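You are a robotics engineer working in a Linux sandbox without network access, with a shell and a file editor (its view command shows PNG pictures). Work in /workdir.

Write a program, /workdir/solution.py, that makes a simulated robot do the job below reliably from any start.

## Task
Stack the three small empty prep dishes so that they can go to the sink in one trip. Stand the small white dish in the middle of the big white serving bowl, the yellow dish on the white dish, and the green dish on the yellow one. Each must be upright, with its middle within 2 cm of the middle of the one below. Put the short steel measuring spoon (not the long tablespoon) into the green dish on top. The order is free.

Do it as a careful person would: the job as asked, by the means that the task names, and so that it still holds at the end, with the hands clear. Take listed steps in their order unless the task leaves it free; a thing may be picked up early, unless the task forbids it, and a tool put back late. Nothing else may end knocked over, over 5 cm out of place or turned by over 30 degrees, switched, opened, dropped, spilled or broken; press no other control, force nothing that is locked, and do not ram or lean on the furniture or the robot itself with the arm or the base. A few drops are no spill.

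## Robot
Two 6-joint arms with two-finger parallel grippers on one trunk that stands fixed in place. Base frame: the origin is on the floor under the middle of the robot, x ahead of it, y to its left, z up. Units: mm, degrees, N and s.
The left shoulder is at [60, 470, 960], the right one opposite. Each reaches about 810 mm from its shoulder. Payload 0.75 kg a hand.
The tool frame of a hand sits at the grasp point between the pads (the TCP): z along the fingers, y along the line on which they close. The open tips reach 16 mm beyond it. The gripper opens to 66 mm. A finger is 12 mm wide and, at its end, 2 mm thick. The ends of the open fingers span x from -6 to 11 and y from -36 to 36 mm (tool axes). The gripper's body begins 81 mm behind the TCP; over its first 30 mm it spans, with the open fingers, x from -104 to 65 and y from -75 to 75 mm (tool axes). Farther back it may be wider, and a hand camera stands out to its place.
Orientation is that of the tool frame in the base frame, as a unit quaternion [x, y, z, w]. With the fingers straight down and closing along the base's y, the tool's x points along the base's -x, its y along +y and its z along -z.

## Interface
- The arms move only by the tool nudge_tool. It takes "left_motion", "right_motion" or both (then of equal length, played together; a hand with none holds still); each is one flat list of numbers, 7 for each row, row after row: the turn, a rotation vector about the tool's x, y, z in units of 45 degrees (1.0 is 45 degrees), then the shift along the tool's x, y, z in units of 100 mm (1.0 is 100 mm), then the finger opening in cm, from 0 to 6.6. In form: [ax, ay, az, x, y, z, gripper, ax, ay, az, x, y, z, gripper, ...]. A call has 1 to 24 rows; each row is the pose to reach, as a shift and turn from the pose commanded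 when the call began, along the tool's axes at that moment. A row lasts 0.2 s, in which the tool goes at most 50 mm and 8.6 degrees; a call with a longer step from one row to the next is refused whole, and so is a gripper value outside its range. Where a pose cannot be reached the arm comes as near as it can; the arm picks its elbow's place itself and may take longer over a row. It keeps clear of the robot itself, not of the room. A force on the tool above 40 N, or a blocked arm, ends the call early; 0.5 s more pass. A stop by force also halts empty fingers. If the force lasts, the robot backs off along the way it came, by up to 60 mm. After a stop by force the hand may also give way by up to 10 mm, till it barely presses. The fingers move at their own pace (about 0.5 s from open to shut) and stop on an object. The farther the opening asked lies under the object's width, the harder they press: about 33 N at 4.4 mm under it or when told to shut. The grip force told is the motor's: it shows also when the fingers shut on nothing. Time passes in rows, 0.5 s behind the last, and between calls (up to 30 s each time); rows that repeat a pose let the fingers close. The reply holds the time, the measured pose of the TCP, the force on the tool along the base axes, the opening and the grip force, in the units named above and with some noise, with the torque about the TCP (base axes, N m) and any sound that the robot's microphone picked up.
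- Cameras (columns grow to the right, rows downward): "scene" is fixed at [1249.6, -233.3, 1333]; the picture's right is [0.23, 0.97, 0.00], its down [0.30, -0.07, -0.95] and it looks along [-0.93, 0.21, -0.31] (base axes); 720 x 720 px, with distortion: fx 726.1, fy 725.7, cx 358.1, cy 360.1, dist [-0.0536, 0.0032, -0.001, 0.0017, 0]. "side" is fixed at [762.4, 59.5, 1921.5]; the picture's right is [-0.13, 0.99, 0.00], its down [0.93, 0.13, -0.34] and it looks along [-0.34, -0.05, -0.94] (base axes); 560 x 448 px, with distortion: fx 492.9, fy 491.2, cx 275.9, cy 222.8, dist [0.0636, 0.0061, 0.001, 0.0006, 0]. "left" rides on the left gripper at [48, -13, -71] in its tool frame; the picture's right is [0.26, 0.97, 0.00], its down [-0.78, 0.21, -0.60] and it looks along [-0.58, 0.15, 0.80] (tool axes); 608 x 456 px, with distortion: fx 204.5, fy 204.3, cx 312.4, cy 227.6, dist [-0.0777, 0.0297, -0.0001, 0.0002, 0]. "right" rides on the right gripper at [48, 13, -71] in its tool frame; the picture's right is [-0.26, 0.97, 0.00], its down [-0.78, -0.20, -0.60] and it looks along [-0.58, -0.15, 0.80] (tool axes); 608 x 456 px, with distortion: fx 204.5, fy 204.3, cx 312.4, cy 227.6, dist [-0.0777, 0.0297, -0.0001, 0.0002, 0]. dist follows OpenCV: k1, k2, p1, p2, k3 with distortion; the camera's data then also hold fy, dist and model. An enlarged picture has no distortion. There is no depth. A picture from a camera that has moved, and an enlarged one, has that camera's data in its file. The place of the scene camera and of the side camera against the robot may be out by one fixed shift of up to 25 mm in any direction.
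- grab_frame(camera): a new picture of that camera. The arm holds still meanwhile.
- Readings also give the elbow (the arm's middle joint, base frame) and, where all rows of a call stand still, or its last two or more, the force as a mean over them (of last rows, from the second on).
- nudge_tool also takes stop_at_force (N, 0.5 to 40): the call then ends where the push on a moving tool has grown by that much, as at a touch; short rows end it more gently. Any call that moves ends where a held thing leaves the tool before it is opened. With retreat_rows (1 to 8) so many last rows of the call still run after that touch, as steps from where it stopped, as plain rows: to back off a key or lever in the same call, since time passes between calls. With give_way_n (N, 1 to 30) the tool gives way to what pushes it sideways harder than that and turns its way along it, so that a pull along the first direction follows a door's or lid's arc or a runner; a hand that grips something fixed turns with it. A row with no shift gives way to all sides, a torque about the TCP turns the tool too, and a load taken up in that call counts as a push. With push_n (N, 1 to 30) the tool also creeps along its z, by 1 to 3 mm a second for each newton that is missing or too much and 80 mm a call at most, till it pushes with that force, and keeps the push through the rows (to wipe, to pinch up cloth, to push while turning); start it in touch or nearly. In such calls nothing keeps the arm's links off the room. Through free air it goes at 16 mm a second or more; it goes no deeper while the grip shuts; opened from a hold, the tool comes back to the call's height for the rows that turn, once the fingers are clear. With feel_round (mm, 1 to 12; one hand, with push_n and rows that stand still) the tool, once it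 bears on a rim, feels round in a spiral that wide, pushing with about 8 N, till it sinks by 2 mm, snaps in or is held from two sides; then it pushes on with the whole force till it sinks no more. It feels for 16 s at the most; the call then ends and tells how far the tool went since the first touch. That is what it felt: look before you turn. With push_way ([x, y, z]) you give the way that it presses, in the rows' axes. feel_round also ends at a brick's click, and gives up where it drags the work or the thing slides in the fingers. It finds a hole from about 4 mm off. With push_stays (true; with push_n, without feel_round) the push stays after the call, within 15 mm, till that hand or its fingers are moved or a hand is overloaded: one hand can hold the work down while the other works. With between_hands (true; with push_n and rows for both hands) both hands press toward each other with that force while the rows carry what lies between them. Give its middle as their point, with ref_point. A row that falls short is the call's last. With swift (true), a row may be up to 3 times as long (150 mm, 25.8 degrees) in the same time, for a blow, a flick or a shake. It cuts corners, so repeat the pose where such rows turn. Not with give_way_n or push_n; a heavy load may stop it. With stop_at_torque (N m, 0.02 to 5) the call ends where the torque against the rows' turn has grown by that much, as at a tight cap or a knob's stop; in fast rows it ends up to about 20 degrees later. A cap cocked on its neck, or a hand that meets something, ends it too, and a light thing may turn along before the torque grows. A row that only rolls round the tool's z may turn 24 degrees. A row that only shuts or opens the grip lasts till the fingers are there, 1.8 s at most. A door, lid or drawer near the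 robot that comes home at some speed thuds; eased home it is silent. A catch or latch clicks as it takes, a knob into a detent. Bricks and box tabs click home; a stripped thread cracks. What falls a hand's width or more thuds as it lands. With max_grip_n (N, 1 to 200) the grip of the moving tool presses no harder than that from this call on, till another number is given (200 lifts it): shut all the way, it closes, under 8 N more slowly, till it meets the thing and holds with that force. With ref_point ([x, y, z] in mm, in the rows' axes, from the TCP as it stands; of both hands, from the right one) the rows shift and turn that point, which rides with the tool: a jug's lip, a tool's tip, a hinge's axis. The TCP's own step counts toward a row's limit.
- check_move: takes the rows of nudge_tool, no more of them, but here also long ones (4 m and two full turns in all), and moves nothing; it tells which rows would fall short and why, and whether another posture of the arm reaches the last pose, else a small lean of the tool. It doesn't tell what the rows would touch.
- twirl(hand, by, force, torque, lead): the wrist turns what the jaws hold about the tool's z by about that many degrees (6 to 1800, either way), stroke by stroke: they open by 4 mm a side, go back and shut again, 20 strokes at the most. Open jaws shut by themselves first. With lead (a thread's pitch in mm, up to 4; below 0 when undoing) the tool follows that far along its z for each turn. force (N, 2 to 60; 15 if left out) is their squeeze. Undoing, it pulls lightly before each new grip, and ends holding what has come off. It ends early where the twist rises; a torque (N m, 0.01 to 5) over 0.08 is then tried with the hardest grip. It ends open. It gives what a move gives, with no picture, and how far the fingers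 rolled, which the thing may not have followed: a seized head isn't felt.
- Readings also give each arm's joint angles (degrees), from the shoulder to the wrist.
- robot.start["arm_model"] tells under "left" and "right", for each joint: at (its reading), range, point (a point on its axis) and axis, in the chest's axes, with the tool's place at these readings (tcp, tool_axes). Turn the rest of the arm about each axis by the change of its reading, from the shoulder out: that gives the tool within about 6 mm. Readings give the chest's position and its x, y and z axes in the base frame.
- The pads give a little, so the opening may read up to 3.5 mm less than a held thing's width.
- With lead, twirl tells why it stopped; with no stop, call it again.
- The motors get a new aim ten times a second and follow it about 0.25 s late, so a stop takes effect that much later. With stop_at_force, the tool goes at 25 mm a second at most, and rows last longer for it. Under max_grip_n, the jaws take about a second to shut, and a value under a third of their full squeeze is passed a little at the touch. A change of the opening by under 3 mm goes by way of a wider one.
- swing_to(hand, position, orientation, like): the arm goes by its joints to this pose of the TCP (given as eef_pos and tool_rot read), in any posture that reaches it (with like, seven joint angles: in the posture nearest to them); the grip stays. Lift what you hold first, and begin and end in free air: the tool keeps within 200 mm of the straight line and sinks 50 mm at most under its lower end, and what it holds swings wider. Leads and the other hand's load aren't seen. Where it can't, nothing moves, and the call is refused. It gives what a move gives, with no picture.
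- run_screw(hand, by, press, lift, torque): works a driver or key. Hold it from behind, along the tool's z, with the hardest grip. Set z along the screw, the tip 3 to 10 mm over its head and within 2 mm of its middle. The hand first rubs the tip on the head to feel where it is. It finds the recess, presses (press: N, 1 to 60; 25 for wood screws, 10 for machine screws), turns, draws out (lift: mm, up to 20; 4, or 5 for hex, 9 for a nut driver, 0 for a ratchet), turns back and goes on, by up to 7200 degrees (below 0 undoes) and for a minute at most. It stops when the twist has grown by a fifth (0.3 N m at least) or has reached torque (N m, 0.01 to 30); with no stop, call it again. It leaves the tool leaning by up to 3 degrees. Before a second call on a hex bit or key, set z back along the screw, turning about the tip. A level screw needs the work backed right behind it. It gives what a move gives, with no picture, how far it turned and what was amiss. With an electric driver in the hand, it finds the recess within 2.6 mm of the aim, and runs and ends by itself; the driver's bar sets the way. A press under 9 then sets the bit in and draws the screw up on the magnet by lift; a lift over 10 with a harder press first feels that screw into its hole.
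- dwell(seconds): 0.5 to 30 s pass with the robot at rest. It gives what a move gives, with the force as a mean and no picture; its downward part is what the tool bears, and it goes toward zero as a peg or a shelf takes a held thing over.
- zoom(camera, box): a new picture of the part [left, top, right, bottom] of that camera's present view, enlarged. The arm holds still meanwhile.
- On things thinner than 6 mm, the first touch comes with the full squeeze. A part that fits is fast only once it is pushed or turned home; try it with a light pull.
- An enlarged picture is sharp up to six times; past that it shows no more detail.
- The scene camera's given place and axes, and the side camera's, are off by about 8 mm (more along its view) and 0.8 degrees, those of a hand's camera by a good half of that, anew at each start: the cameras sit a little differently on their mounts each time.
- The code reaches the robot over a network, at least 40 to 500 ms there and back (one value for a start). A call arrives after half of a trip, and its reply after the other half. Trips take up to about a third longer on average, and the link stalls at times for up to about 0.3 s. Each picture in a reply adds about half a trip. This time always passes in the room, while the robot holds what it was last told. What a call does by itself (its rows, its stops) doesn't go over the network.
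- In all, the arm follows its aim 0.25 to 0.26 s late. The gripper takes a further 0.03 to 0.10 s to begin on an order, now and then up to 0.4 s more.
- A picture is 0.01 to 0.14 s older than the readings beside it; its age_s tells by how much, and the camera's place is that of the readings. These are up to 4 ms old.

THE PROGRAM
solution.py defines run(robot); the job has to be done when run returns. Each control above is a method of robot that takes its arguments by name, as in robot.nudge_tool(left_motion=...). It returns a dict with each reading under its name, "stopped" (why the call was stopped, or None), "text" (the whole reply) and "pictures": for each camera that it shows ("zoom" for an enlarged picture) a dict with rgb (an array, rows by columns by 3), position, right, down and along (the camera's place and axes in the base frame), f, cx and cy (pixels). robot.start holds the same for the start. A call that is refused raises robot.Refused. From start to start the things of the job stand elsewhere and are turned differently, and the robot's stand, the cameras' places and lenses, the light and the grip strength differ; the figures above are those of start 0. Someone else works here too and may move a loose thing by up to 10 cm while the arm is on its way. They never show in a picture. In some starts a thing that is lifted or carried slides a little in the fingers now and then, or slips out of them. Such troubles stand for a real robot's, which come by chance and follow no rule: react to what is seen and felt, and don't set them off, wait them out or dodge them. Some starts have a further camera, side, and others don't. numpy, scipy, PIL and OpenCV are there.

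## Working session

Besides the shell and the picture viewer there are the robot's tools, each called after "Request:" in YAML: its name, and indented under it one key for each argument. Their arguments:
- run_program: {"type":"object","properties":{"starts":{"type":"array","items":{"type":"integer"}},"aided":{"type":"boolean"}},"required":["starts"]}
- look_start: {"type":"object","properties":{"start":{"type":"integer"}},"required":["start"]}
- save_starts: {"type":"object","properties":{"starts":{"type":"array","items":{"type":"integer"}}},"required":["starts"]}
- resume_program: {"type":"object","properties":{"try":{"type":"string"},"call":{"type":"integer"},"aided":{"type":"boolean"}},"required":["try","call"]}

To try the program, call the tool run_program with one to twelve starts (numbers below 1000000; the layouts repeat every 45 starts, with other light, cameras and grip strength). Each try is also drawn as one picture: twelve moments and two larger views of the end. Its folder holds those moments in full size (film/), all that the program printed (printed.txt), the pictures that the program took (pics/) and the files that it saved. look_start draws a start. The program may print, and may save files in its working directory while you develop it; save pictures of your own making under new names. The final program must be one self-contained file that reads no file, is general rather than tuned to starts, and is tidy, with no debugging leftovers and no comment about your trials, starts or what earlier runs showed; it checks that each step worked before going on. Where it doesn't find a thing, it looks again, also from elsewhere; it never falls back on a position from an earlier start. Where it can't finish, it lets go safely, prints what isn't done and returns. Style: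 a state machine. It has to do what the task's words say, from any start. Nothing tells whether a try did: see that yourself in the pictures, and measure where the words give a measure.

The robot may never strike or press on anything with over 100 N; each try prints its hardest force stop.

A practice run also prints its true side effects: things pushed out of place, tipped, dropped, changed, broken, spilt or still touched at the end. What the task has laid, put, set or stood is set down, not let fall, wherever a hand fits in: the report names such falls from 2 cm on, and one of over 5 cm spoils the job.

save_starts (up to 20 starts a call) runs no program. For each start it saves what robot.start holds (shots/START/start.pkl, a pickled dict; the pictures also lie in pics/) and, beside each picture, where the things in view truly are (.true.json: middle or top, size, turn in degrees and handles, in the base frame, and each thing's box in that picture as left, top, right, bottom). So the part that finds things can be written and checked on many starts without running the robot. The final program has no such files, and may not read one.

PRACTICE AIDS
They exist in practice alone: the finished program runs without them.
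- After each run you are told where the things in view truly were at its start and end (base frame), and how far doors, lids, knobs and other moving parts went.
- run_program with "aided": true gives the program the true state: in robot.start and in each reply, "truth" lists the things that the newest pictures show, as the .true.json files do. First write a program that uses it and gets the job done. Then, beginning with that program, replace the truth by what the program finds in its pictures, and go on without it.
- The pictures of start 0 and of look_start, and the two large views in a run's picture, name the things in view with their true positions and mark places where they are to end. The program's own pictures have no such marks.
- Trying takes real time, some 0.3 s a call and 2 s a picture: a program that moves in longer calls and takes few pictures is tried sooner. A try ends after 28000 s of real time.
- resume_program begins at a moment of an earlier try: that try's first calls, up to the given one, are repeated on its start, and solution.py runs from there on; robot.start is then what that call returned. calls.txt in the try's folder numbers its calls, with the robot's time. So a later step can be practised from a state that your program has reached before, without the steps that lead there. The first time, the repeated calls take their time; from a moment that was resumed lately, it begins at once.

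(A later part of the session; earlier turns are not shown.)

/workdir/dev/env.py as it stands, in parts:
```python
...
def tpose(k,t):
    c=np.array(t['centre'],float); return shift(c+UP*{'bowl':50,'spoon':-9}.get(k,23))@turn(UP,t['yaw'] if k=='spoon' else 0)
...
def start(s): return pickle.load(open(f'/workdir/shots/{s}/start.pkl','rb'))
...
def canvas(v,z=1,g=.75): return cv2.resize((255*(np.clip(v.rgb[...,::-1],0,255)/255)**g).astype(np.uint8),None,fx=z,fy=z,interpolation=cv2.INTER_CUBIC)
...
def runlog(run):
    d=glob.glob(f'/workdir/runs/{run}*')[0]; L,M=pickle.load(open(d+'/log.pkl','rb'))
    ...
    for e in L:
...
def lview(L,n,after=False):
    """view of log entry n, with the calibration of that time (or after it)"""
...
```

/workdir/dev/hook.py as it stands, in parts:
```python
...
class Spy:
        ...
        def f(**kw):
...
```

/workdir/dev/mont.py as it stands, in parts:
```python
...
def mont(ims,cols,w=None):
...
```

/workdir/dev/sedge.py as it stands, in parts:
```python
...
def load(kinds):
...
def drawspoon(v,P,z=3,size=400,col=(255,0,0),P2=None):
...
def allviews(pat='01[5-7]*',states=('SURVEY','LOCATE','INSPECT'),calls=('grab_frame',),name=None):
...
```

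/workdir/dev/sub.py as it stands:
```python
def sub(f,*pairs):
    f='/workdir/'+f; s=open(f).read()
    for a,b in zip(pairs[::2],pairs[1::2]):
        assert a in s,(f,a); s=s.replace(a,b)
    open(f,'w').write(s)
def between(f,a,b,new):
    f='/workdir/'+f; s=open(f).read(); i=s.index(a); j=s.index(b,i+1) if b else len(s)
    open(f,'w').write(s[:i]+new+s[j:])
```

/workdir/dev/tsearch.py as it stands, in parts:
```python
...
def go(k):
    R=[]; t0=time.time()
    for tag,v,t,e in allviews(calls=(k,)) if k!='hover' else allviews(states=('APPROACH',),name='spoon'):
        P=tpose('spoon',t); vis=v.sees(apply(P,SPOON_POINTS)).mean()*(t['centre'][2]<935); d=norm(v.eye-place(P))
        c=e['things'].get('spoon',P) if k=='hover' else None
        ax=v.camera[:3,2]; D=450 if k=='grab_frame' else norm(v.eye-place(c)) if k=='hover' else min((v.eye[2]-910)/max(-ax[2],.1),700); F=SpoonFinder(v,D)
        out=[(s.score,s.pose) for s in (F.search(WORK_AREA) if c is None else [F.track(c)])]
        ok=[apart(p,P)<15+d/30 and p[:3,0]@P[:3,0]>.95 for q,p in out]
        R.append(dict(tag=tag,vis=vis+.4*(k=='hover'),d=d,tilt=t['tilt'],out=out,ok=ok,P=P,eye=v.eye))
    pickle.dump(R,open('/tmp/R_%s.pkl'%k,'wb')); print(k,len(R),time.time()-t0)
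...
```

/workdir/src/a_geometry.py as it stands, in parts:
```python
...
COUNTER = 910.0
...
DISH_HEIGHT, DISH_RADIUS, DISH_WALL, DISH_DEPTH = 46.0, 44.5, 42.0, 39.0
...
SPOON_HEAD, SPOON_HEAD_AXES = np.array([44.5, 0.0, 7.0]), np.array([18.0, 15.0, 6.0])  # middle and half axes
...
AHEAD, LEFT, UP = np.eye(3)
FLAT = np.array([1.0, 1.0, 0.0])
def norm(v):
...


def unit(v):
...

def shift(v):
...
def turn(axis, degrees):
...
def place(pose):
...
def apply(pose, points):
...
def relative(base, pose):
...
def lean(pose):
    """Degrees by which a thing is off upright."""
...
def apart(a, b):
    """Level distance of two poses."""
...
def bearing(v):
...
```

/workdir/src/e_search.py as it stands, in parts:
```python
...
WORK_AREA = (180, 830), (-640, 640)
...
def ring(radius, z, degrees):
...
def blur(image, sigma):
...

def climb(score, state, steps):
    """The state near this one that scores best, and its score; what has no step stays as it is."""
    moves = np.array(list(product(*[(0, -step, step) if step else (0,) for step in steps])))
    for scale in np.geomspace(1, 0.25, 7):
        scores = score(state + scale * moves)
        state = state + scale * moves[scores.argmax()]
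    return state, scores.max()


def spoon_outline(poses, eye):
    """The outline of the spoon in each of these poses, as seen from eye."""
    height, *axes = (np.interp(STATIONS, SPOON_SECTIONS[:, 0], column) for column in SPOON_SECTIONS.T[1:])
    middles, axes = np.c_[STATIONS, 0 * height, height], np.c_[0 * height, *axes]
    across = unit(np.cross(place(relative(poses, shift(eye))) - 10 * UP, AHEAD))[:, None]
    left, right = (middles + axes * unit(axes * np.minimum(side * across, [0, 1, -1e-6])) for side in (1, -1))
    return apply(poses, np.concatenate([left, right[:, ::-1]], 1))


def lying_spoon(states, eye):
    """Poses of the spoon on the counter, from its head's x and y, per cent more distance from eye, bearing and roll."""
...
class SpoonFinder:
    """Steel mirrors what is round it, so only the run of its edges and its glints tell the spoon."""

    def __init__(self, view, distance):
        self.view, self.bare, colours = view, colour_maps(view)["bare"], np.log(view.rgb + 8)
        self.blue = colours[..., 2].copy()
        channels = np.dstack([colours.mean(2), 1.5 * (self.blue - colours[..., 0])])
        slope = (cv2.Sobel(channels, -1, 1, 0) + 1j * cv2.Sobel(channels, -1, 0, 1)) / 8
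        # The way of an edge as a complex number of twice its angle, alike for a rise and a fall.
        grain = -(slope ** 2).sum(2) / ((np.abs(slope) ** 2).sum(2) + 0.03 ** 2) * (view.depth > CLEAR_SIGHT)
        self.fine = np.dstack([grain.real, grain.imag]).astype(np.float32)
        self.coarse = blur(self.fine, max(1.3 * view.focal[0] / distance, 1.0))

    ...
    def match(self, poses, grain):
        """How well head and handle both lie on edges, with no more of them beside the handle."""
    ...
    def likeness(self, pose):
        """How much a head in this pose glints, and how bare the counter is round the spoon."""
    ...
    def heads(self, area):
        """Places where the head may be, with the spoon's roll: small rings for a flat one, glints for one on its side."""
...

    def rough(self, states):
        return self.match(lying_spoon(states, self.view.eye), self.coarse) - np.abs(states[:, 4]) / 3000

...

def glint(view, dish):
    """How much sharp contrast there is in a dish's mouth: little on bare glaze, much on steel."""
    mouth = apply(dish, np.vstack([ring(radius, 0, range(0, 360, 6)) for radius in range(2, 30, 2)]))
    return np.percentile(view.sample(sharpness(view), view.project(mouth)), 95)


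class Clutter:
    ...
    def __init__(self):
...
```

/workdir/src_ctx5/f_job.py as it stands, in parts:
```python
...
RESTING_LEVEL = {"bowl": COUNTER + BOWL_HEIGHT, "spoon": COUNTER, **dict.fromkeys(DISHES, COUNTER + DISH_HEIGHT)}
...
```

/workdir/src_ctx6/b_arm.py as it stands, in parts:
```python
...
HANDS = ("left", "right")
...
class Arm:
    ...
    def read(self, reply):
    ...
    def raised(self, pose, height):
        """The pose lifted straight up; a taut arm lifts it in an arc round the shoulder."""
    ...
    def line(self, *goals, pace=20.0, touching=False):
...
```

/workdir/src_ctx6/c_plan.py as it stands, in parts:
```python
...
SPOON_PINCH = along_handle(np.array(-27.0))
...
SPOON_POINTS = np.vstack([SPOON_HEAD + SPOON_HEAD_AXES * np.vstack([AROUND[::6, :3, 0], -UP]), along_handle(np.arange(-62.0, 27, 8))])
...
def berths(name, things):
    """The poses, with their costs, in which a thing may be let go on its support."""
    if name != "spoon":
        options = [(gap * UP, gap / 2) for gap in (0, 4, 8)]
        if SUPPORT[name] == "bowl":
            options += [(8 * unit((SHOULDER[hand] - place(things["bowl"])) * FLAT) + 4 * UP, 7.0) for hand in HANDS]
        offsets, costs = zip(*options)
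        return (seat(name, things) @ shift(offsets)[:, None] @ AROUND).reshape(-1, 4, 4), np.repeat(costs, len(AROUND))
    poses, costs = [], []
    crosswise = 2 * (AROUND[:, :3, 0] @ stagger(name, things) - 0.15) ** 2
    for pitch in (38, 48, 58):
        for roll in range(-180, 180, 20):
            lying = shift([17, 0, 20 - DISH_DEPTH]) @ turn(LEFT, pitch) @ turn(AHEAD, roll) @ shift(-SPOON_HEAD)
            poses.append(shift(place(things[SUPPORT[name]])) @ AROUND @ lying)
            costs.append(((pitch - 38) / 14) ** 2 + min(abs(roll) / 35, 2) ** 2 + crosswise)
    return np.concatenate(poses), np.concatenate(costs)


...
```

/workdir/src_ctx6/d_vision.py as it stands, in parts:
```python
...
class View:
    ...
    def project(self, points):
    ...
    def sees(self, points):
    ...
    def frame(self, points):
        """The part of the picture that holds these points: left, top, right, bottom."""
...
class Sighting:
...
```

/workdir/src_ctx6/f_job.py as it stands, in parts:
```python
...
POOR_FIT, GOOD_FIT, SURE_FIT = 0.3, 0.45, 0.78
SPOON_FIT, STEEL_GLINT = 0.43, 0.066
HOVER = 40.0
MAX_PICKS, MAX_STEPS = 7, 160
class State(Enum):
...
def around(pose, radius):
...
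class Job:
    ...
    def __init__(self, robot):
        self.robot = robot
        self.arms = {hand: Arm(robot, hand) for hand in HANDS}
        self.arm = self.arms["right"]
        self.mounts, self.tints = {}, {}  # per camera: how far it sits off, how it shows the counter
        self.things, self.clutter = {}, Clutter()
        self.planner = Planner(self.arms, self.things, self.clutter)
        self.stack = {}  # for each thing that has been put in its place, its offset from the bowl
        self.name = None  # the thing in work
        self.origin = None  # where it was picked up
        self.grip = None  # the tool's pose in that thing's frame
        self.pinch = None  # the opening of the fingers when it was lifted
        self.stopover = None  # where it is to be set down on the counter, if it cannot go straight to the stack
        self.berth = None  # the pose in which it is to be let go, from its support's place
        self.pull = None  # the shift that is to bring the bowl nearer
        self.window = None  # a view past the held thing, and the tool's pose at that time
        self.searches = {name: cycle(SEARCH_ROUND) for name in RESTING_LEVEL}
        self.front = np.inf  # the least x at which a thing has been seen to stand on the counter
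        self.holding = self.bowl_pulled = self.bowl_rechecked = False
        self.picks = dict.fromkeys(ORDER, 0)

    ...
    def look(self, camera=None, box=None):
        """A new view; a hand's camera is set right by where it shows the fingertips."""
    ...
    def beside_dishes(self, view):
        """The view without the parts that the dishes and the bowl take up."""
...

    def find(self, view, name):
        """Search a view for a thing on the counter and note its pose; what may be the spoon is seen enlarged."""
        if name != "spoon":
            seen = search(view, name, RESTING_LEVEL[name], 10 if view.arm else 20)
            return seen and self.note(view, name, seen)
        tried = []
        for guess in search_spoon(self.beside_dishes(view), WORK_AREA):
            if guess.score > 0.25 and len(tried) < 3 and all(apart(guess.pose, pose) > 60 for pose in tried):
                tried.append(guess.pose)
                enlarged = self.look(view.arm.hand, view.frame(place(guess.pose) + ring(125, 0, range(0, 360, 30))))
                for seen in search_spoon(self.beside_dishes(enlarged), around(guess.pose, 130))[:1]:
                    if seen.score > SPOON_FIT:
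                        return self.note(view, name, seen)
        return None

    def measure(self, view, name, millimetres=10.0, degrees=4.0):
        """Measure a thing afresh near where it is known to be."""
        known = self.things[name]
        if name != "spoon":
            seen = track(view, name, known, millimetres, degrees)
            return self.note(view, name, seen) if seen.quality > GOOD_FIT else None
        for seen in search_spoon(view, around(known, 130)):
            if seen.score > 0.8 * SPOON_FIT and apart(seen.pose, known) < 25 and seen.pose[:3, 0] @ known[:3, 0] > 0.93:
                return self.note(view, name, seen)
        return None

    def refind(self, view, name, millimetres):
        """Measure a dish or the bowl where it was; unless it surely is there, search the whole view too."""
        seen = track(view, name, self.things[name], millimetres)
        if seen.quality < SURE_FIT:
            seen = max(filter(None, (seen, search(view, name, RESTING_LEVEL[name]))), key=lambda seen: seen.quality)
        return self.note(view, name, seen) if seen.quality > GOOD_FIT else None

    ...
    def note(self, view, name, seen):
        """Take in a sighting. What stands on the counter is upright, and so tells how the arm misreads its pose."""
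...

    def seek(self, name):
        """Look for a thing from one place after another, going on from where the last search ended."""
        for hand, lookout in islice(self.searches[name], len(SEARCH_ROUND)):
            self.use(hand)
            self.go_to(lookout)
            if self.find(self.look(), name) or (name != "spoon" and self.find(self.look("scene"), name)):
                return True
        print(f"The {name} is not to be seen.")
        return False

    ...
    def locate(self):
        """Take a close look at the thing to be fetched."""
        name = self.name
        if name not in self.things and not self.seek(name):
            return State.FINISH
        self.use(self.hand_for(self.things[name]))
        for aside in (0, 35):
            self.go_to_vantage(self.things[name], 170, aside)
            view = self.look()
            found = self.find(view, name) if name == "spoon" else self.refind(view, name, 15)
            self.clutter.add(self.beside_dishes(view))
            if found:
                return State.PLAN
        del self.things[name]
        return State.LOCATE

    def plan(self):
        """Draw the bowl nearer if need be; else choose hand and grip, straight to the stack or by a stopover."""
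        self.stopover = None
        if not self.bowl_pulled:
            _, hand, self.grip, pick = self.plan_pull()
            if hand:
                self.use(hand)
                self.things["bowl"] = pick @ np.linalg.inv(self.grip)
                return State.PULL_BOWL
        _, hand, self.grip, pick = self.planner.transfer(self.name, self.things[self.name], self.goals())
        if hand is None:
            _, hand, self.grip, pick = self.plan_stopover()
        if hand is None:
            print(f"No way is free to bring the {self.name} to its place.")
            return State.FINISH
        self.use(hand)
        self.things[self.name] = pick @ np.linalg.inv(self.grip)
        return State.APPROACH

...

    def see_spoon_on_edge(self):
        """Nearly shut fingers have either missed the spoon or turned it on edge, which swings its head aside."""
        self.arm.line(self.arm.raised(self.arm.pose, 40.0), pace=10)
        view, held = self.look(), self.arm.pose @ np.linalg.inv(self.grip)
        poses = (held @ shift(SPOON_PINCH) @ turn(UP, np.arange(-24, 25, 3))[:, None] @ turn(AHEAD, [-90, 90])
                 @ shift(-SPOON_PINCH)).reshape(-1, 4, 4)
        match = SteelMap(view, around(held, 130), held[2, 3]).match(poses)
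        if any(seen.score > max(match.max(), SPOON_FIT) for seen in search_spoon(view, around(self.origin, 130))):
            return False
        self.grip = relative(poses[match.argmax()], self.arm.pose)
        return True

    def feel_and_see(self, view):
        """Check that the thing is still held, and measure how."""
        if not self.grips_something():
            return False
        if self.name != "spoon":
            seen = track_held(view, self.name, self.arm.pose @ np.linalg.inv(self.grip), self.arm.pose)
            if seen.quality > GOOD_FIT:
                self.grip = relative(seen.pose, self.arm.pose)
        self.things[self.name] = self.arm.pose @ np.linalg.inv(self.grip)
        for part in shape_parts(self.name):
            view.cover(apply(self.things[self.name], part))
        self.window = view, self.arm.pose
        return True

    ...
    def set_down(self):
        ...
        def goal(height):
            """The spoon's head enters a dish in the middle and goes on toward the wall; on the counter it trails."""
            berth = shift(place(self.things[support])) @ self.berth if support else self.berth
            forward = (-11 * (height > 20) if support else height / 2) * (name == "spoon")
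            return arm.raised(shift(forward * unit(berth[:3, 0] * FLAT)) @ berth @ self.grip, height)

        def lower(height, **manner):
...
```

View /tmp/a.png

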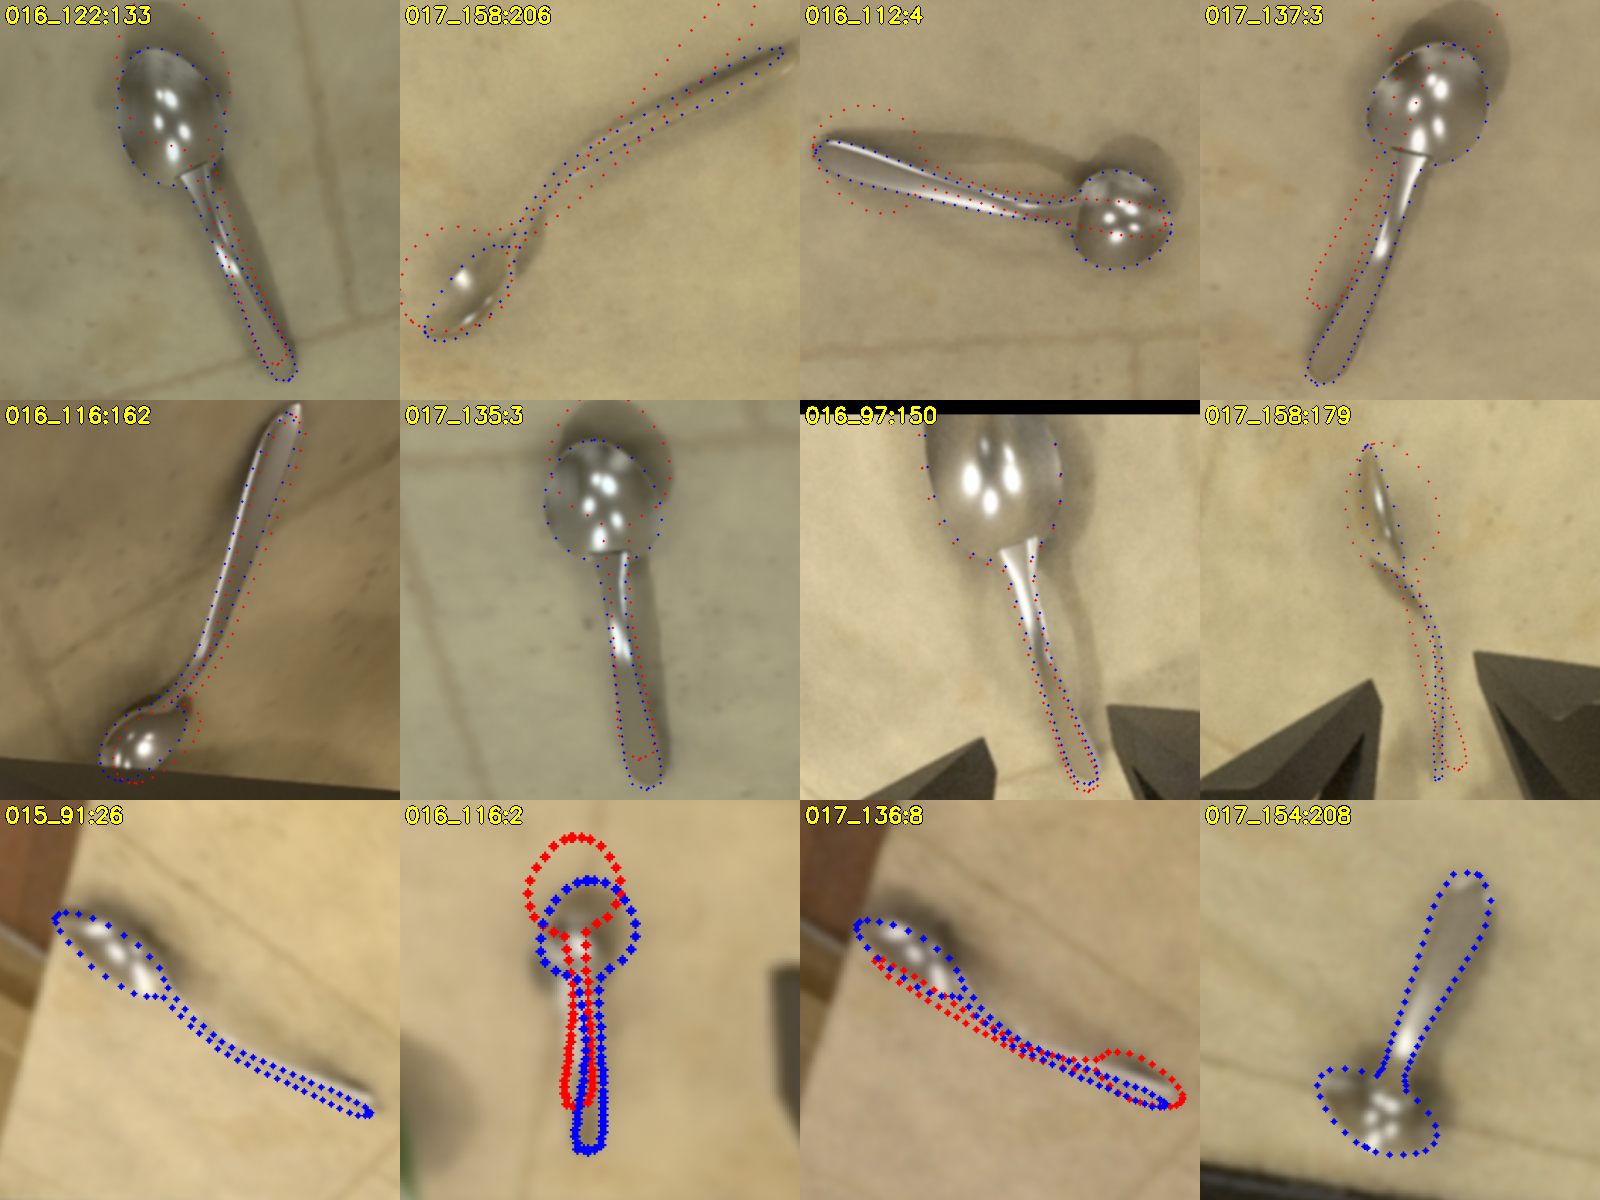

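```bash
cd /workdir && export OMP_NUM_THREADS=1 && cat > /tmp/ed.py <<'E'
exec(open('/workdir/dev/sub.py').read())
between('src/e_search.py','def climb(','def spoon_outline','''def scatter(states, spread, count):
    """These states and so many more round each of them."""
    noise = np.random.default_rng(0).normal(size=(count,) + np.atleast_2d(states).shape)
    return np.vstack([states, *(states + spread * noise)])


def summit(score, states, steps):
    """The best state that can be climbed to from the better of these states, and its score."""
    for scale in np.geomspace(1, 0.2, 5):
        best = states[np.argsort(-score(states))[:int(np.sqrt(len(states)) / 3)]]
        states = scatter(best, scale * np.array(steps), 30)
    scores = score(states)
    return states[scores.argmax()], scores.max()


''')
between('src/e_search.py','    def rough(self','def glint(','''    def lying(self, grain):
        """A score for the states of a spoon on the counter."""
        def score(states):
            return self.match(lying_spoon(states, self.view.eye), grain) - np.abs(states[:, 4]) / 3000 - (states[:, 2] / 40) ** 2
        return score

    def refine(self, state):
        """The best fit near this state; a spoon that has rolled over is given as if it lay flat."""
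        rolled = bool(state[4])
        state, quality = summit(self.lying(self.fine), scatter(state, [9, 9, 3, 5, 15 * rolled], 7000), [1.5, 1.5, 1.5, 1.5, 6 * rolled])
        pose = lying_spoon(state, self.view.eye)
        flat = shift(apply(pose, SPOON_PINCH[None])[0] * FLAT + COUNTER * UP) @ turn(UP, state[3]) @ shift(-SPOON_PINCH * FLAT)
        return Sighting(flat, quality, quality * self.likeness(pose))

    def search(self, area):
        """What looks like the spoon on this part of the counter, the best first."""
        starts = []
        for (x, y, _), roll in self.heads(area):
            states = np.array([[x, y, 0, heading, roll] for heading in range(0, 360, 4)])
            state, score = summit(self.lying(self.coarse), scatter(states, [3, 3, 0, 2, 0], 3), [2, 2, 0, 2, 0])
            starts.append((score * self.likeness(lying_spoon(state, self.view.eye)), state))
        best = sorted(starts, key=lambda start: -start[0])[:5]
        return sorted((self.refine(state) for _, state in best), key=lambda seen: -seen.score)

    def track(self, guess):
        """Measure the spoon near its guessed pose."""
        x, y, _ = apply(guess, SPOON_HEAD[None])[0]
        return max((self.refine(np.array([x, y, 0, bearing(guess[:3, 0]), roll])) for roll in (0, -90, 90)), key=lambda seen: seen.score)


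''')
sub('src/e_search.py','''blur(self.fine, max(1.3 * view.focal[0] / distance, 1.0))''','blur(self.fine, 1.5)','def __init__(self, view, distance):','def __init__(self, view):')
sub('dev/tsearch.py',"SpoonFinder(v,D)","SpoonFinder(v)","    for tag,v,t,e in allviews(calls=(k,)) if k!='hover' else allviews(states=('APPROACH',),name='spoon'):\n","    for tag,v,t,e in allviews(calls=(k,)) if k!='hover' else allviews(states=('APPROACH',),name='spoon'):\n        if k=='grab_frame' and not(v.sees(apply(tpose('spoon',t),SPOON_POINTS)).all() and t['centre'][2]<935): continue\n")
E
python /tmp/ed.py; (python dev/tsearch.py grab_frame hover > /tmp/o1 2>&1 & python dev/tsearch.py zoom; wait; cat /tmp/o1)
```

```text
zoom 128 173.96081233024597
zoom 128 63
0 42 first 40 top3 42 any 42 q [10.5 45.9 65.7 72.9 77.9]
350 16 first 16 top3 16 any 16 q [59.9 61.  65.9 71.1 74.7]
500 5 first 5 top3 5 any 5 q [64.8 67.1 70.4 70.8 72.7]
low 017_158:195/266/90/0.10! 017_158:173/266/90/0.11! 017_158:184/266/90/0.21 017_158:161/258/90/0.40 017_158:206/266/90/0.45 016_116:162/332/0/0.50 017_122:131/277/0/0.58 016_116:120/278/0/0.59 016_122:3/463/0/0.60 017_122:112/277/0/0.60 017_122:3/463/0/0.60 017_136:3/407/0/0.62
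false [(0.36, '017_154:204', [749, 398], 667), (0.35, '017_154:167', [736, 392], 612), (0.33, '017_154:167', [736, 394], 612), (0.33, '016_122:189', [619, 210], 560), (0.32, '017_154:204', [779, 410], 693), (0.31, '017_154:167', [745, 386], 619)]
grab_frame 118 177.27450323104858
grab_frame 118 112
0 44 first 43 top3 44 any 44 q [33.9 37.1 53.9 62.3 68. ]
350 26 first 25 top3 26 any 26 q [34.1 41.6 46.  50.4 60.7]
500 42 first 31 top3 39 any 39 q [ 0.  23.7 38.3 45.7 52.9]
low 016_116:2/527/0/0.00! 016_97:139/545/0/0.00! 017_154:96/536/0/0.00! 017_135:64/617/0/0.23! 017_154:144/528/0/0.23! 016_108:2/500/0/0.28! 017_135:8/611/0/0.28 017_154:2/528/0/0.30! 017_154:192/527/0/0.32! 017_158:160/259/90/0.34 017_158:183/266/90/0.34 017_135:2/492/0/0.34!
false [(0.45, '017_154:123', [632, -459], 617), (0.45, '017_135:2', [373, -623], 543), (0.43, '017_154:208', [581, -443], 493), (0.42, '017_166:2', [360, -157], 446), (0.42, '017_154:103', [590, -451], 498), (0.4, '015_96:2', [413, -71], 486)]
hover 84 36.58476424217224
hover 84 82
0 82 first 82 top3 82 any 82 q [30.4 36.4 64.1 71.6 76. ]
low 016_97:148/160/0/0.30 016_97:150/127/0/0.31 017_158:201/134/90/0.34 017_158:190/132/90/0.34 017_158:179/134/90/0.35 017_158:168/134/90/0.36 017_158:199/167/90/0.36 017_158:188/168/90/0.36 017_158:166/168/90/0.36 017_158:177/167/90/0.37 016_116:125/129/0/0.43 016_116:142/128/0/0.43
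false [(0.18, '017_136:160', [249, 341], 145), (0.18, '017_136:158', [254, 350], 174)]
```

```bash
cd /workdir && export OMP_NUM_THREADS=1 && cat > /tmp/f.py <<'E'
exec(open('/workdir/dev/sedge.py').read())
ims=[]; rows=[]
def held(F,G):
    def poses(st): return G@shift(SPOON_PINCH+st[:,:3])@turn(UP,st[:,3])@turn(LEFT,st[:,4])@turn(AHEAD,st[:,5])@shift(-SPOON_PINCH)
    fits=[]
    for roll in(0,-90,90):
        mid=np.array([0,0,0,0,0,roll]); spread=np.array([5,1.5,3,3+9*bool(roll),8,15])
        st,q=summit(lambda st:F.match(poses(st),F.fine)-.01*(((st-mid)/spread)**2).sum(1),scatter(mid,spread,7000),spread/4); fits.append((q,st))
    q,st=max(fits,key=lambda f:f[0]); return q,st,poses(st[None])[0],[f[0] for f in fits]
for t,v,g,k,tr in load(['held']):
    F=SpoonFinder(v); q,st,P,qs=held(F,g); T=np.array(tr['centre'])
    c=lambda P:apply(P,np.array([[0,0,9.]]))[0]
    print(t,'op%.1f'%v.opening,100*np.array(qs),st,'tilt %d/%d/%d'%(lean(g),lean(P),tr['tilt']),'e',np.round(c(g)-T),np.round(c(P)-T))
    rows.append((t,v,g,P,q))
for t,v,g,P,q in sorted(rows,key=lambda r:r[4])[:12]+rows[::9][:8]: ims.append(lab(drawspoon(v,P,P2=g,size=360),'%s %.2f'%(t,q)))
cv2.imwrite('/tmp/a.png',mont(ims,5))
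E
python /tmp/f.py | sed 's/  */ /g; s/\. / /g; s/\.\]/]/g' | awk 'NR%2==1 || /158|146|116|_97/'
```

```text
015_108:119 op9.4 [33.3 11.3 9.2] [4 2.7 0.8 1.7 0.9 0.7] tilt 1/2/2 e [-1 -1 2] [1 4 3]
015_108:126 op1.2 [15.8 8.2 17.6] [ 2.2 0.6 0.6 9.1 4.3 74.1] tilt 69/59/68 e [-10 9 9] [-9 5 4]
015_112:169 op9.0 [31.4 14.9 10.1] [-0.8 1.5 1.4 -0.1 -0.9 6.9] tilt 0/7/1 e [-3 5 -5] [-5 5 -3]
015_112:175 op9.0 [32.4 12.4 13.5] [-2.5 0.4 0.3 0.2 -0.1 8.7] tilt 56/56/56 e [-2 -4 -0] [-1 -4 2]
015_91:192 op6.9 [24 13.7 10.4] [-8.8 0 1.5 0.2 -1.1 1.3] tilt 0/2/0 e [-7 -7 2] [ 1 -6 4]
015_91:197 op6.9 [24.9 10.7 7.9] [-10.2 0.8 0 -0.7 -1.7 2.9] tilt 50/49/50 e [ 3 -11 -10] [ 6 -5 -2]
015_96:127 op7.8 [23.9 14.7 12.9] [ 1.5 0.6 -0.3 0.4 -5.2 -9.6] tilt 1/10/8 e [-1 5 -5] [-0 7 -3]
015_96:133 op7.8 [25.6 13 13.2] [ 0.1 0.4 1.1 -0.7 3.6 -4.2] tilt 47/51/48 e [-2 0 -3] [-1 1 -4]
016_100:162 op7.7 [28.3 9.3 10.2] [1.3 1.1 0.4 1.9 1.7 4.8] tilt 0/6/3 e [ 3 -1 3] [ 1 -0 3]
016_100:168 op7.7 [28 15.2 14.8] [-0.4 0.8 0.5 2.4 4.7 5.8] tilt 58/59/59 e [-1 2 -3] [ 1 2 -4]
016_108:147 op9.2 [29.6 14.9 10.8] [ 1.4 1.8 0.5 2.1 0.3 -4.3] tilt 1/4/1 e [ 1 -0 1] [1 3 2]
016_108:154 op9.2 [35.4 12.9 16.3] [ 1.2 0.7 -0.3 0.8 -0.7 -2.9] tilt 58/59/59 e [-5 6 -1] [-5 5 -2]
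016_112:206 op9.0 [33.7 12.2 10.9] [-1.8 2.3 -0.8 -0 -1.1 2.9] tilt 2/4/2 e [-2 4 -5] [-4 3 -5]
016_112:212 op8.7 [35.4 11.4 15.6] [-2.4 0.3 0.1 0.7 0.1 -0.8] tilt 58/59/57 e [-4 -3 -2] [-3 -4 -1]
016_116:131 op0.0 [ 6.9 9.8 11.4] [ 2.2 0.6 1.4 -17.2 -4.1 89.3] tilt 1/89/0 e [-24 -15 72] [-27 -10 77]
016_116:148 op7.8 [24.5 13 12 ] [-0.6 -1.5 -1.2 0.6 7.5 3 ] tilt 0/8/0 e [-3 -1 7] [-3 1 3]
016_122:143 op8.1 [29.5 9.8 10.3] [1.8 1 2 0.3 0.1 2.4] tilt 0/2/3 e [ 1 3 -5] [-1 1 -3]
016_122:146 op1.0 [ 5.7 10.8 10.4] [ 2.5 -0.3 -1 14.2 0.3 -103.2] tilt 37/91/107 e [-30 -5 11] [-29 -10 11]
016_122:148 op1.0 [11 5.9 11.4] [-3.3 -0.2 0.4 6.6 0.3 98 ] tilt 37/100/106 e [-29 -5 14] [-25 -8 17]
016_97:155 op8.8 [22.4 11.4 15.7] [-2 -1.3 -1.7 1.4 -1.4 5.4] tilt 0/5/4 e [-1 -1 -2] [-1 1 -3]
016_97:158 op8.8 [19.4 12.1 17.3] [-4.6 1 -1.5 -0.6 0.8 12.8] tilt 57/59/57 e [-7 -0 -7] [-4 3 -4]
016_97:160 op8.8 [22.4 9.6 13.6] [-3.6 0.9 -0.8 0 1.8 13.9] tilt 57/60/57 e [-7 1 -4] [-4 3 -2]
016_97:162 op8.8 [21.4 9.6 14.8] [-3.3 0.9 -1 0.8 4.8 16.9] tilt 57/63/57 e [-8 1 -3] [-4 5 -2]
017_122:143 op8.1 [26.4 12.7 11.5] [ 0.4 1 -0.2 1.7 0.8 1.2] tilt 0/1/4 e [-1 2 -5] [-1 0 -5]
017_122:146 op8.0 [30.3 14.4 11.6] [ 0.3 0.9 -0.3 1.2 2.7 6.2] tilt 36/40/37 e [-2 1 -4] [-0 -0 -6]
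017_122:148 op8.0 [32.8 14.1 13.9] [-0.7 0.7 2.4 0.5 -0.5 -3.2] tilt 37/37/37 e [-1 0 -1] [-1 -1 1]
017_135:107 op8.2 [24 11.4 12 ] [ 0.1 0.2 -0.4 2.6 -2.4 1.5] tilt 0/3/4 e [-0 -1 -3] [-0 -3 -2]
017_135:112 op8.0 [26.8 12.7 8.7] [-1.1 1.1 -0.4 1.2 0.2 6.6] tilt 50/48/48 e [ 1 3 -5] [ 3 2 -5]
017_136:107 op8.0 [24.6 10.1 8.7] [4.7 2.1 1.5 1.6 0 5.9] tilt 0/5/2 e [ 4 -5 1] [-0 -8 2]
017_136:112 op8.0 [27.3 10.5 22.9] [ 3.6 1 -1.2 2.9 -2 -1 ] tilt 50/48/51 e [ 6 -1 -0] [ 6 -3 -4]
017_137:120 op9.0 [33.5 15.8 11.8] [ 2.9 1.1 1.3 -3.7 2 -2.3] tilt 1/1/3 e [ 3 1 -4] [ 0 2 -3]
017_137:126 op9.0 [34.4 11.7 16.8] [ 2.2 -1 1.8 -2.9 3.2 0.8] tilt 50/53/55 e [ 2 -1 1] [-1 -1 0]
017_138:127 op8.7 [29.3 9.9 10.3] [2 0.3 1.6 1.4 0.6 1 ] tilt 0/0/1 e [ 2 1 -3] [ 0 1 -2]
017_138:132 op8.6 [30.4 8.5 13.3] [ 1.5 1.9 0.9 1.1 0.2 12.5] tilt 50/47/50 e [ 2 -2 -1] [ 2 -5 -2]
017_140:159 op7.8 [25.3 11.2 14.9] [-1.8 -1.7 1 -1.3 -0.7 2.1] tilt 0/2/1 e [1 1 3] [ 3 -1 4]
017_140:165 op7.7 [31.6 13.5 14.9] [-3.8 -0.1 1.2 -1.3 -0.1 -0.7] tilt 37/37/38 e [ 1 -11 -2] [ 2 -9 1]
017_141:211 op8.2 [22.6 9.7 15.9] [-0.1 -1.3 -3.7 -2.4 4.6 0.9] tilt 1/5/5 e [-1 6 -5] [ -0 3 -11]
017_141:217 op7.8 [28.7 14 15 ] [-0.4 -0.3 -0.7 -1.4 1.6 5.3] tilt 42/41/45 e [-4 0 -3] [-3 2 -3]
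017_146:136 op8.8 [25.9 12.4 13.1] [ 1.9 1.4 -0.8 1.1 1.1 3.7] tilt 0/3/1 e [-0 2 -1] [ 1 -1 -3]
017_146:161 op7.3 [26.4 11.2 14.3] [ 5.5 0.9 0.5 1.7 9 13.5] tilt 1/17/173 e [-1 -5 -3] [-2 0 -7]
017_146:165 op7.3 [30.3 12.3 15.4] [ 3.9 -1.5 -2.4 0.3 5.1 10.3] tilt 70/69/103 e [ 6 -0 -1] [ 6 5 -5]
017_146:167 op7.3 [27.8 11.7 12.4] [ 4.9 -2 -1.8 1.5 7.9 10.8] tilt 69/69/105 e [ 6 -0 2] [ 6 5 -2]
017_154:322 op9.2 [30.4 14.7 15.4] [-2.9 0.6 -1.8 1.4 -2.2 4 ] tilt 0/3/1 e [ 0 -3 1] [-2 -1 1]
017_154:328 op9.2 [32.2 13 17.4] [-2.7 0.7 0.9 0.9 1.9 3.2] tilt 57/59/61 e [-3 1 -4] [-1 2 -2]
017_158:133 op9.4 [24.7 10.6 12.3] [ 5.2 -0.5 0 1.1 1.8 5.2] tilt 0/5/4 e [-2 5 -2] [ 1 1 -3]
017_158:137 op9.4 [25 11.2 13.6] [ 2.6 -0 -0.8 2.5 -1.5 10 ] tilt 82/73/77 e [-3 -1 0] [-4 0 -2]
017_158:139 op1.0 [14.3 6.7 15.5] [-0.6 0.4 -0.6 9.2 4.6 79.8] tilt 96/59/64 e [-6 6 7] [-3 2 4]
017_158:144 op1.0 [12.8 3.7 13.1] [-1.7 1.1 -0.7 5.9 9.5 76.2] tilt 0/77/93 e [-10 -0 4] [-7 5 0]
```

View /tmp/a.png

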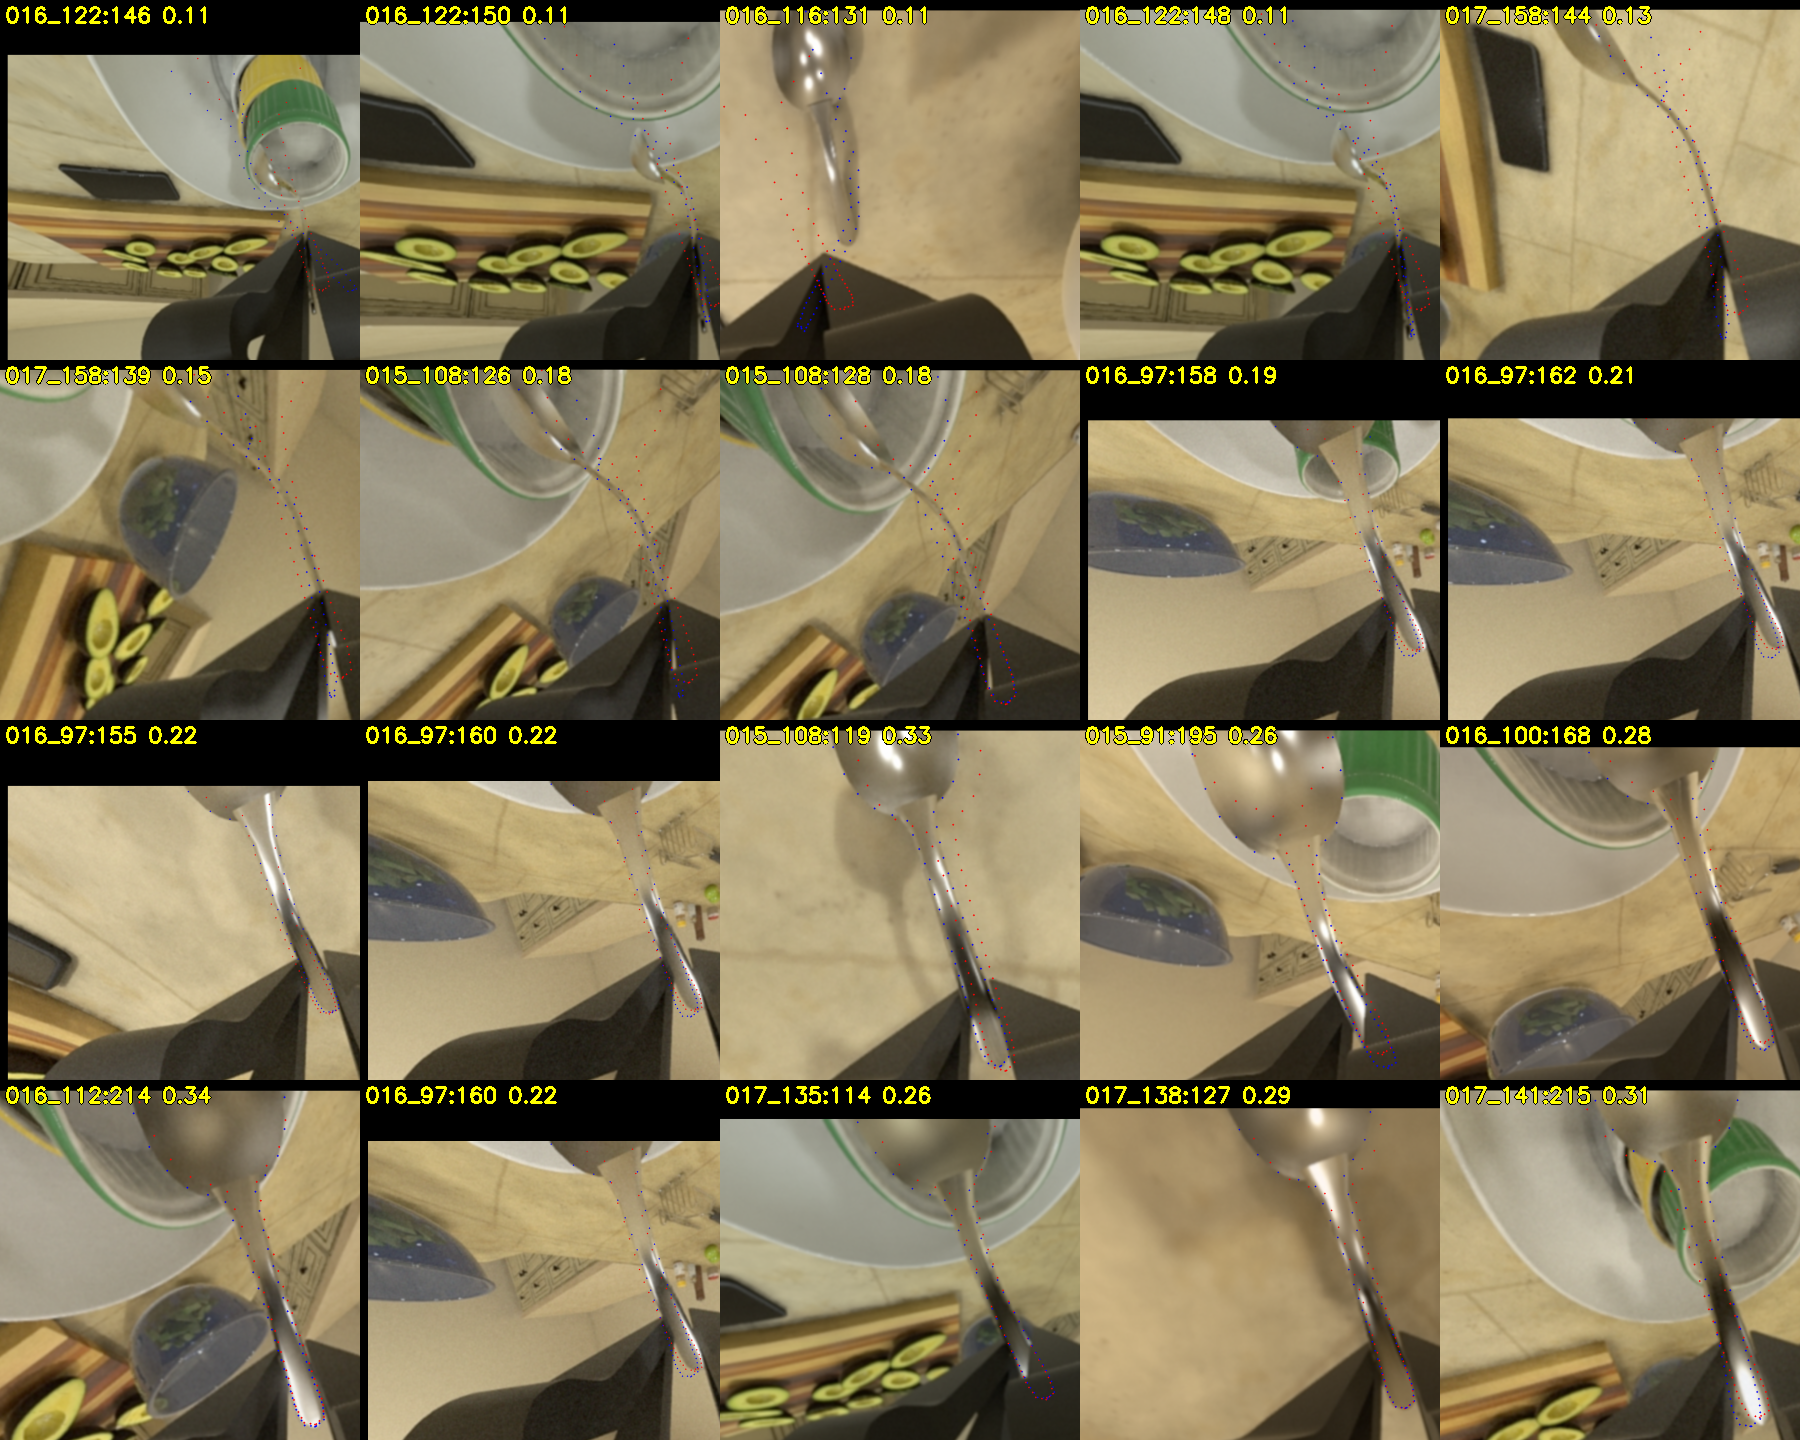

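```bash
cd /workdir && export OMP_NUM_THREADS=1 && cat > /tmp/ed.py <<'E'
exec(open('/workdir/dev/sub.py').read())
between('src/f_job.py','    def find(self','    def refind(','''    def find(self, view, name):
        """Search a view for a thing on the counter and note its pose; what may be the spoon is seen enlarged."""
        if name != "spoon":
            seen = search(view, name, RESTING_LEVEL[name], 10 if view.arm else 20)
            return seen and self.note(view, name, seen)

        def credit(seen):
            return seen.score - 0.1 * sum(apart(seen.pose, pose) < 50 for pose in self.refuted)

        guesses = sorted(SpoonFinder(self.beside_dishes(view)).search(WORK_AREA), key=credit, reverse=True)
        guesses, tried = [seen.pose for seen in guesses if credit(seen) > 0.22], []
        for guess in [self.things[name]] * (name in self.things) + guesses if name in self.things else guesses:
            if len(tried) < 3 and all(apart(guess, pose) > 60 for pose in tried):
                tried.append(guess)
                enlarged = self.look(view.arm.hand, view.frame(place(guess) + ring(125, 0, range(0, 360, 30))))
                finder = SpoonFinder(self.beside_dishes(enlarged))
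                seen = max(finder.track(guess), *finder.search(around(guess, 130)), key=credit)
                if credit(seen) > np.interp(norm(place(seen.pose) - view.eye), *SPOON_FIT):
                    return self.note(view, name, seen)
        return None

    def measure(self, view, name, millimetres=10.0, degrees=4.0):
        """Measure a thing afresh near where it is known to be."""
        if name == "spoon":
            seen = SpoonFinder(view).track(self.things[name])
            return self.note(view, name, seen) if seen.score > FAINT_SPOON else None
        seen = track(view, name, self.things[name], millimetres, degrees)
        return self.note(view, name, seen) if seen.quality > GOOD_FIT else None

''')
sub('src/f_job.py','''        guesses, tried = [seen.pose for seen in guesses if credit(seen) > 0.22], []
        for guess in [self.things[name]] * (name in self.things) + guesses if name in self.things else guesses:
''','''        guesses, tried = [seen.pose for seen in guesses if credit(seen) > FAINT_SPOON], []
        for guess in guesses + ([self.things[name]] if name in self.things else []):
''','''seen = max(finder.track(guess), *finder.search(around(guess, 130)), key=credit)''','''seen = max([finder.track(guess), *finder.search(around(guess, 130))], key=credit)''',
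'SPOON_FIT, STEEL_GLINT = 0.43, 0.066','''SPOON_FIT = (300, 550), (0.33, 0.45)  # by distance, the score from which an enlarged view shows the spoon
FAINT_SPOON, STEEL_GLINT = 0.25, 0.066''',
'''        self.front = np.inf''','''        self.refuted = []  # poses that looked like the spoon only from afar
        self.front = np.inf''',
'''        del self.things[name]
        return State.LOCATE

    def plan''','''        self.forget(name)
        return State.LOCATE

    def plan''',
'''    def seek(self''','''    def forget(self, name):
        pose = self.things.pop(name)
        self.refuted += [pose] * (name == "spoon")

    def seek(self''',
'''            print(f"No way is free to bring the {self.name} to its place.")
            return State.FINISH
''','''            print(f"No way is free to bring the {self.name} to its place.")
            self.picks[self.name] += 2
            del self.things[self.name]
            return State.INSPECT if self.picks[self.name] < MAX_PICKS else State.FINISH
''',
'''            """The spoon's head enters a dish in the middle and goes on toward the wall; on the counter it trails."""
            berth = shift(place(self.things[support])) @ self.berth if support else self.berth
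            forward = (-11 * (height > 20) if support else height / 2) * (name == "spoon")
            return arm.raised(shift(forward * unit(berth[:3, 0] * FLAT)) @ berth @ self.grip, height)
''','''            """The spoon's head comes straight down into a dish; on the counter it trails."""
            berth = shift(place(self.things[support])) @ self.berth if support else self.berth
            if name != "spoon":
                return arm.raised(berth @ self.grip, height)
            forward = unit(berth[:3, 0] * FLAT) * (-4 * (height > 20) if support else height / 2)
            return shift(forward + height * UP) @ berth @ self.grip
''')
between('src/f_job.py','    def see_spoon_on_edge','    def feel_and_see','''    def see_spoon_on_edge(self):
        """Nearly shut fingers have either missed the spoon or turned it on edge, which swings its head aside."""
        self.arm.line(self.arm.raised(self.arm.pose, 40.0), pace=10)
        finder = SpoonFinder(self.look())
        if finder.track(self.origin).score > FAINT_SPOON + 0.05:
            return False
        self.grip = relative(finder.on_edge(self.arm.pose @ np.linalg.inv(self.grip)), self.arm.pose)
        return True

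''')
sub('src/e_search.py','''def glint(''','''    def on_edge(self, flat):
        """The pose of a spoon that stands on edge in the fingers, from the one it would have if it were flat."""
        def poses(states):
            slide, heading, pitch, roll = states.T
            return (flat @ shift(SPOON_PINCH + slide[:, None] * AHEAD) @ turn(UP, heading) @ turn(LEFT, pitch)
                    @ turn(AHEAD, roll) @ shift(-SPOON_PINCH))

        states = scatter(np.array([[0, -12, 0, -90], [0, 12, 0, 90]]), [5, 8, 6, 10], 3000)
        return poses(summit(lambda states: self.match(poses(states), self.fine), states, [1, 1, 1, 2])[0][None])[0]


def glint(''','''key=lambda seen: seen.score)


    def on_edge''','''key=lambda seen: seen.score)

    def on_edge''')
sub('src/c_plan.py','shift([17, 0, 20 - DISH_DEPTH])','shift([13, 0, 20 - DISH_DEPTH])')
E
python /tmp/ed.py; sh dev/build.sh dev
cat > /tmp/f.py <<'E'
exec(open('/workdir/dev/sedge.py').read())
ims=[]
for d in sorted(glob.glob('/workdir/runs/01[5-7]*')):
    run=os.path.basename(d); L,M=runlog(run); s=''
    for e in L:
        if 'file' in e and e['state']=='INSPECT' and 'green' in e['T'] and e['T']['green']['centre'][2]>1020 and e['T']['green']['tilt']<8 and e['kw']['camera'] in HANDS:
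            v=lview(L,e['n'],True); G=L[min(e['n'],len(L)-1)]['things'].get('green')
            if G is None: continue
            inside=e['T']['spoon']['centre'][2]>1020; s+=' %s%.3f'%('+' if inside else '-',glint(v,G))
            if inside and len(ims)<15 and s.count('+')==1:
                c=(v.project(place(G)[None])[0]).astype(int); im=cv2.copyMakeBorder(canvas(v),100,100,100,100,0)[c[1]+30:c[1]+170,c[0]+30:c[0]+170]; ims.append(lab(cv2.resize(im,(340,340),interpolation=cv2.INTER_CUBIC),run[:3]+run[9:]))
    print(run[:3]+'_'+run[9:],s,end=' |')
cv2.imwrite('/tmp/a.png',mont(ims,5))
E
python /tmp/f.py
```

```text
015_100  |015_108  -0.044 +0.124 |015_112  -0.050 -0.043 +0.159 |015_91  -0.055 +0.112 |015_96  -0.047 +0.146 |015_97  |016_100  -0.041 +0.124 |016_108  -0.039 +0.110 |016_112  -0.065 +0.111 |016_116  -0.041 -0.041 |016_122  -0.021 -0.020 -0.025 -0.017 -0.018 |016_97  -0.026 +0.144 |017_122  -0.023 -0.025 +0.149 |017_135  -0.037 |017_136  -0.044 +0.097 +0.116 |017_137  -0.031 +0.122 |017_138  -0.034 -0.031 +0.106 |017_139  -0.051 |017_140  -0.029 +0.097 |017_141  -0.039 +0.092 |017_146  -0.022 -0.022 +0.117 |017_154  -0.035 +0.122 |017_158  -0.032 -0.032 +0.055 +0.034 +0.069 |017_166  -0.056 |
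```

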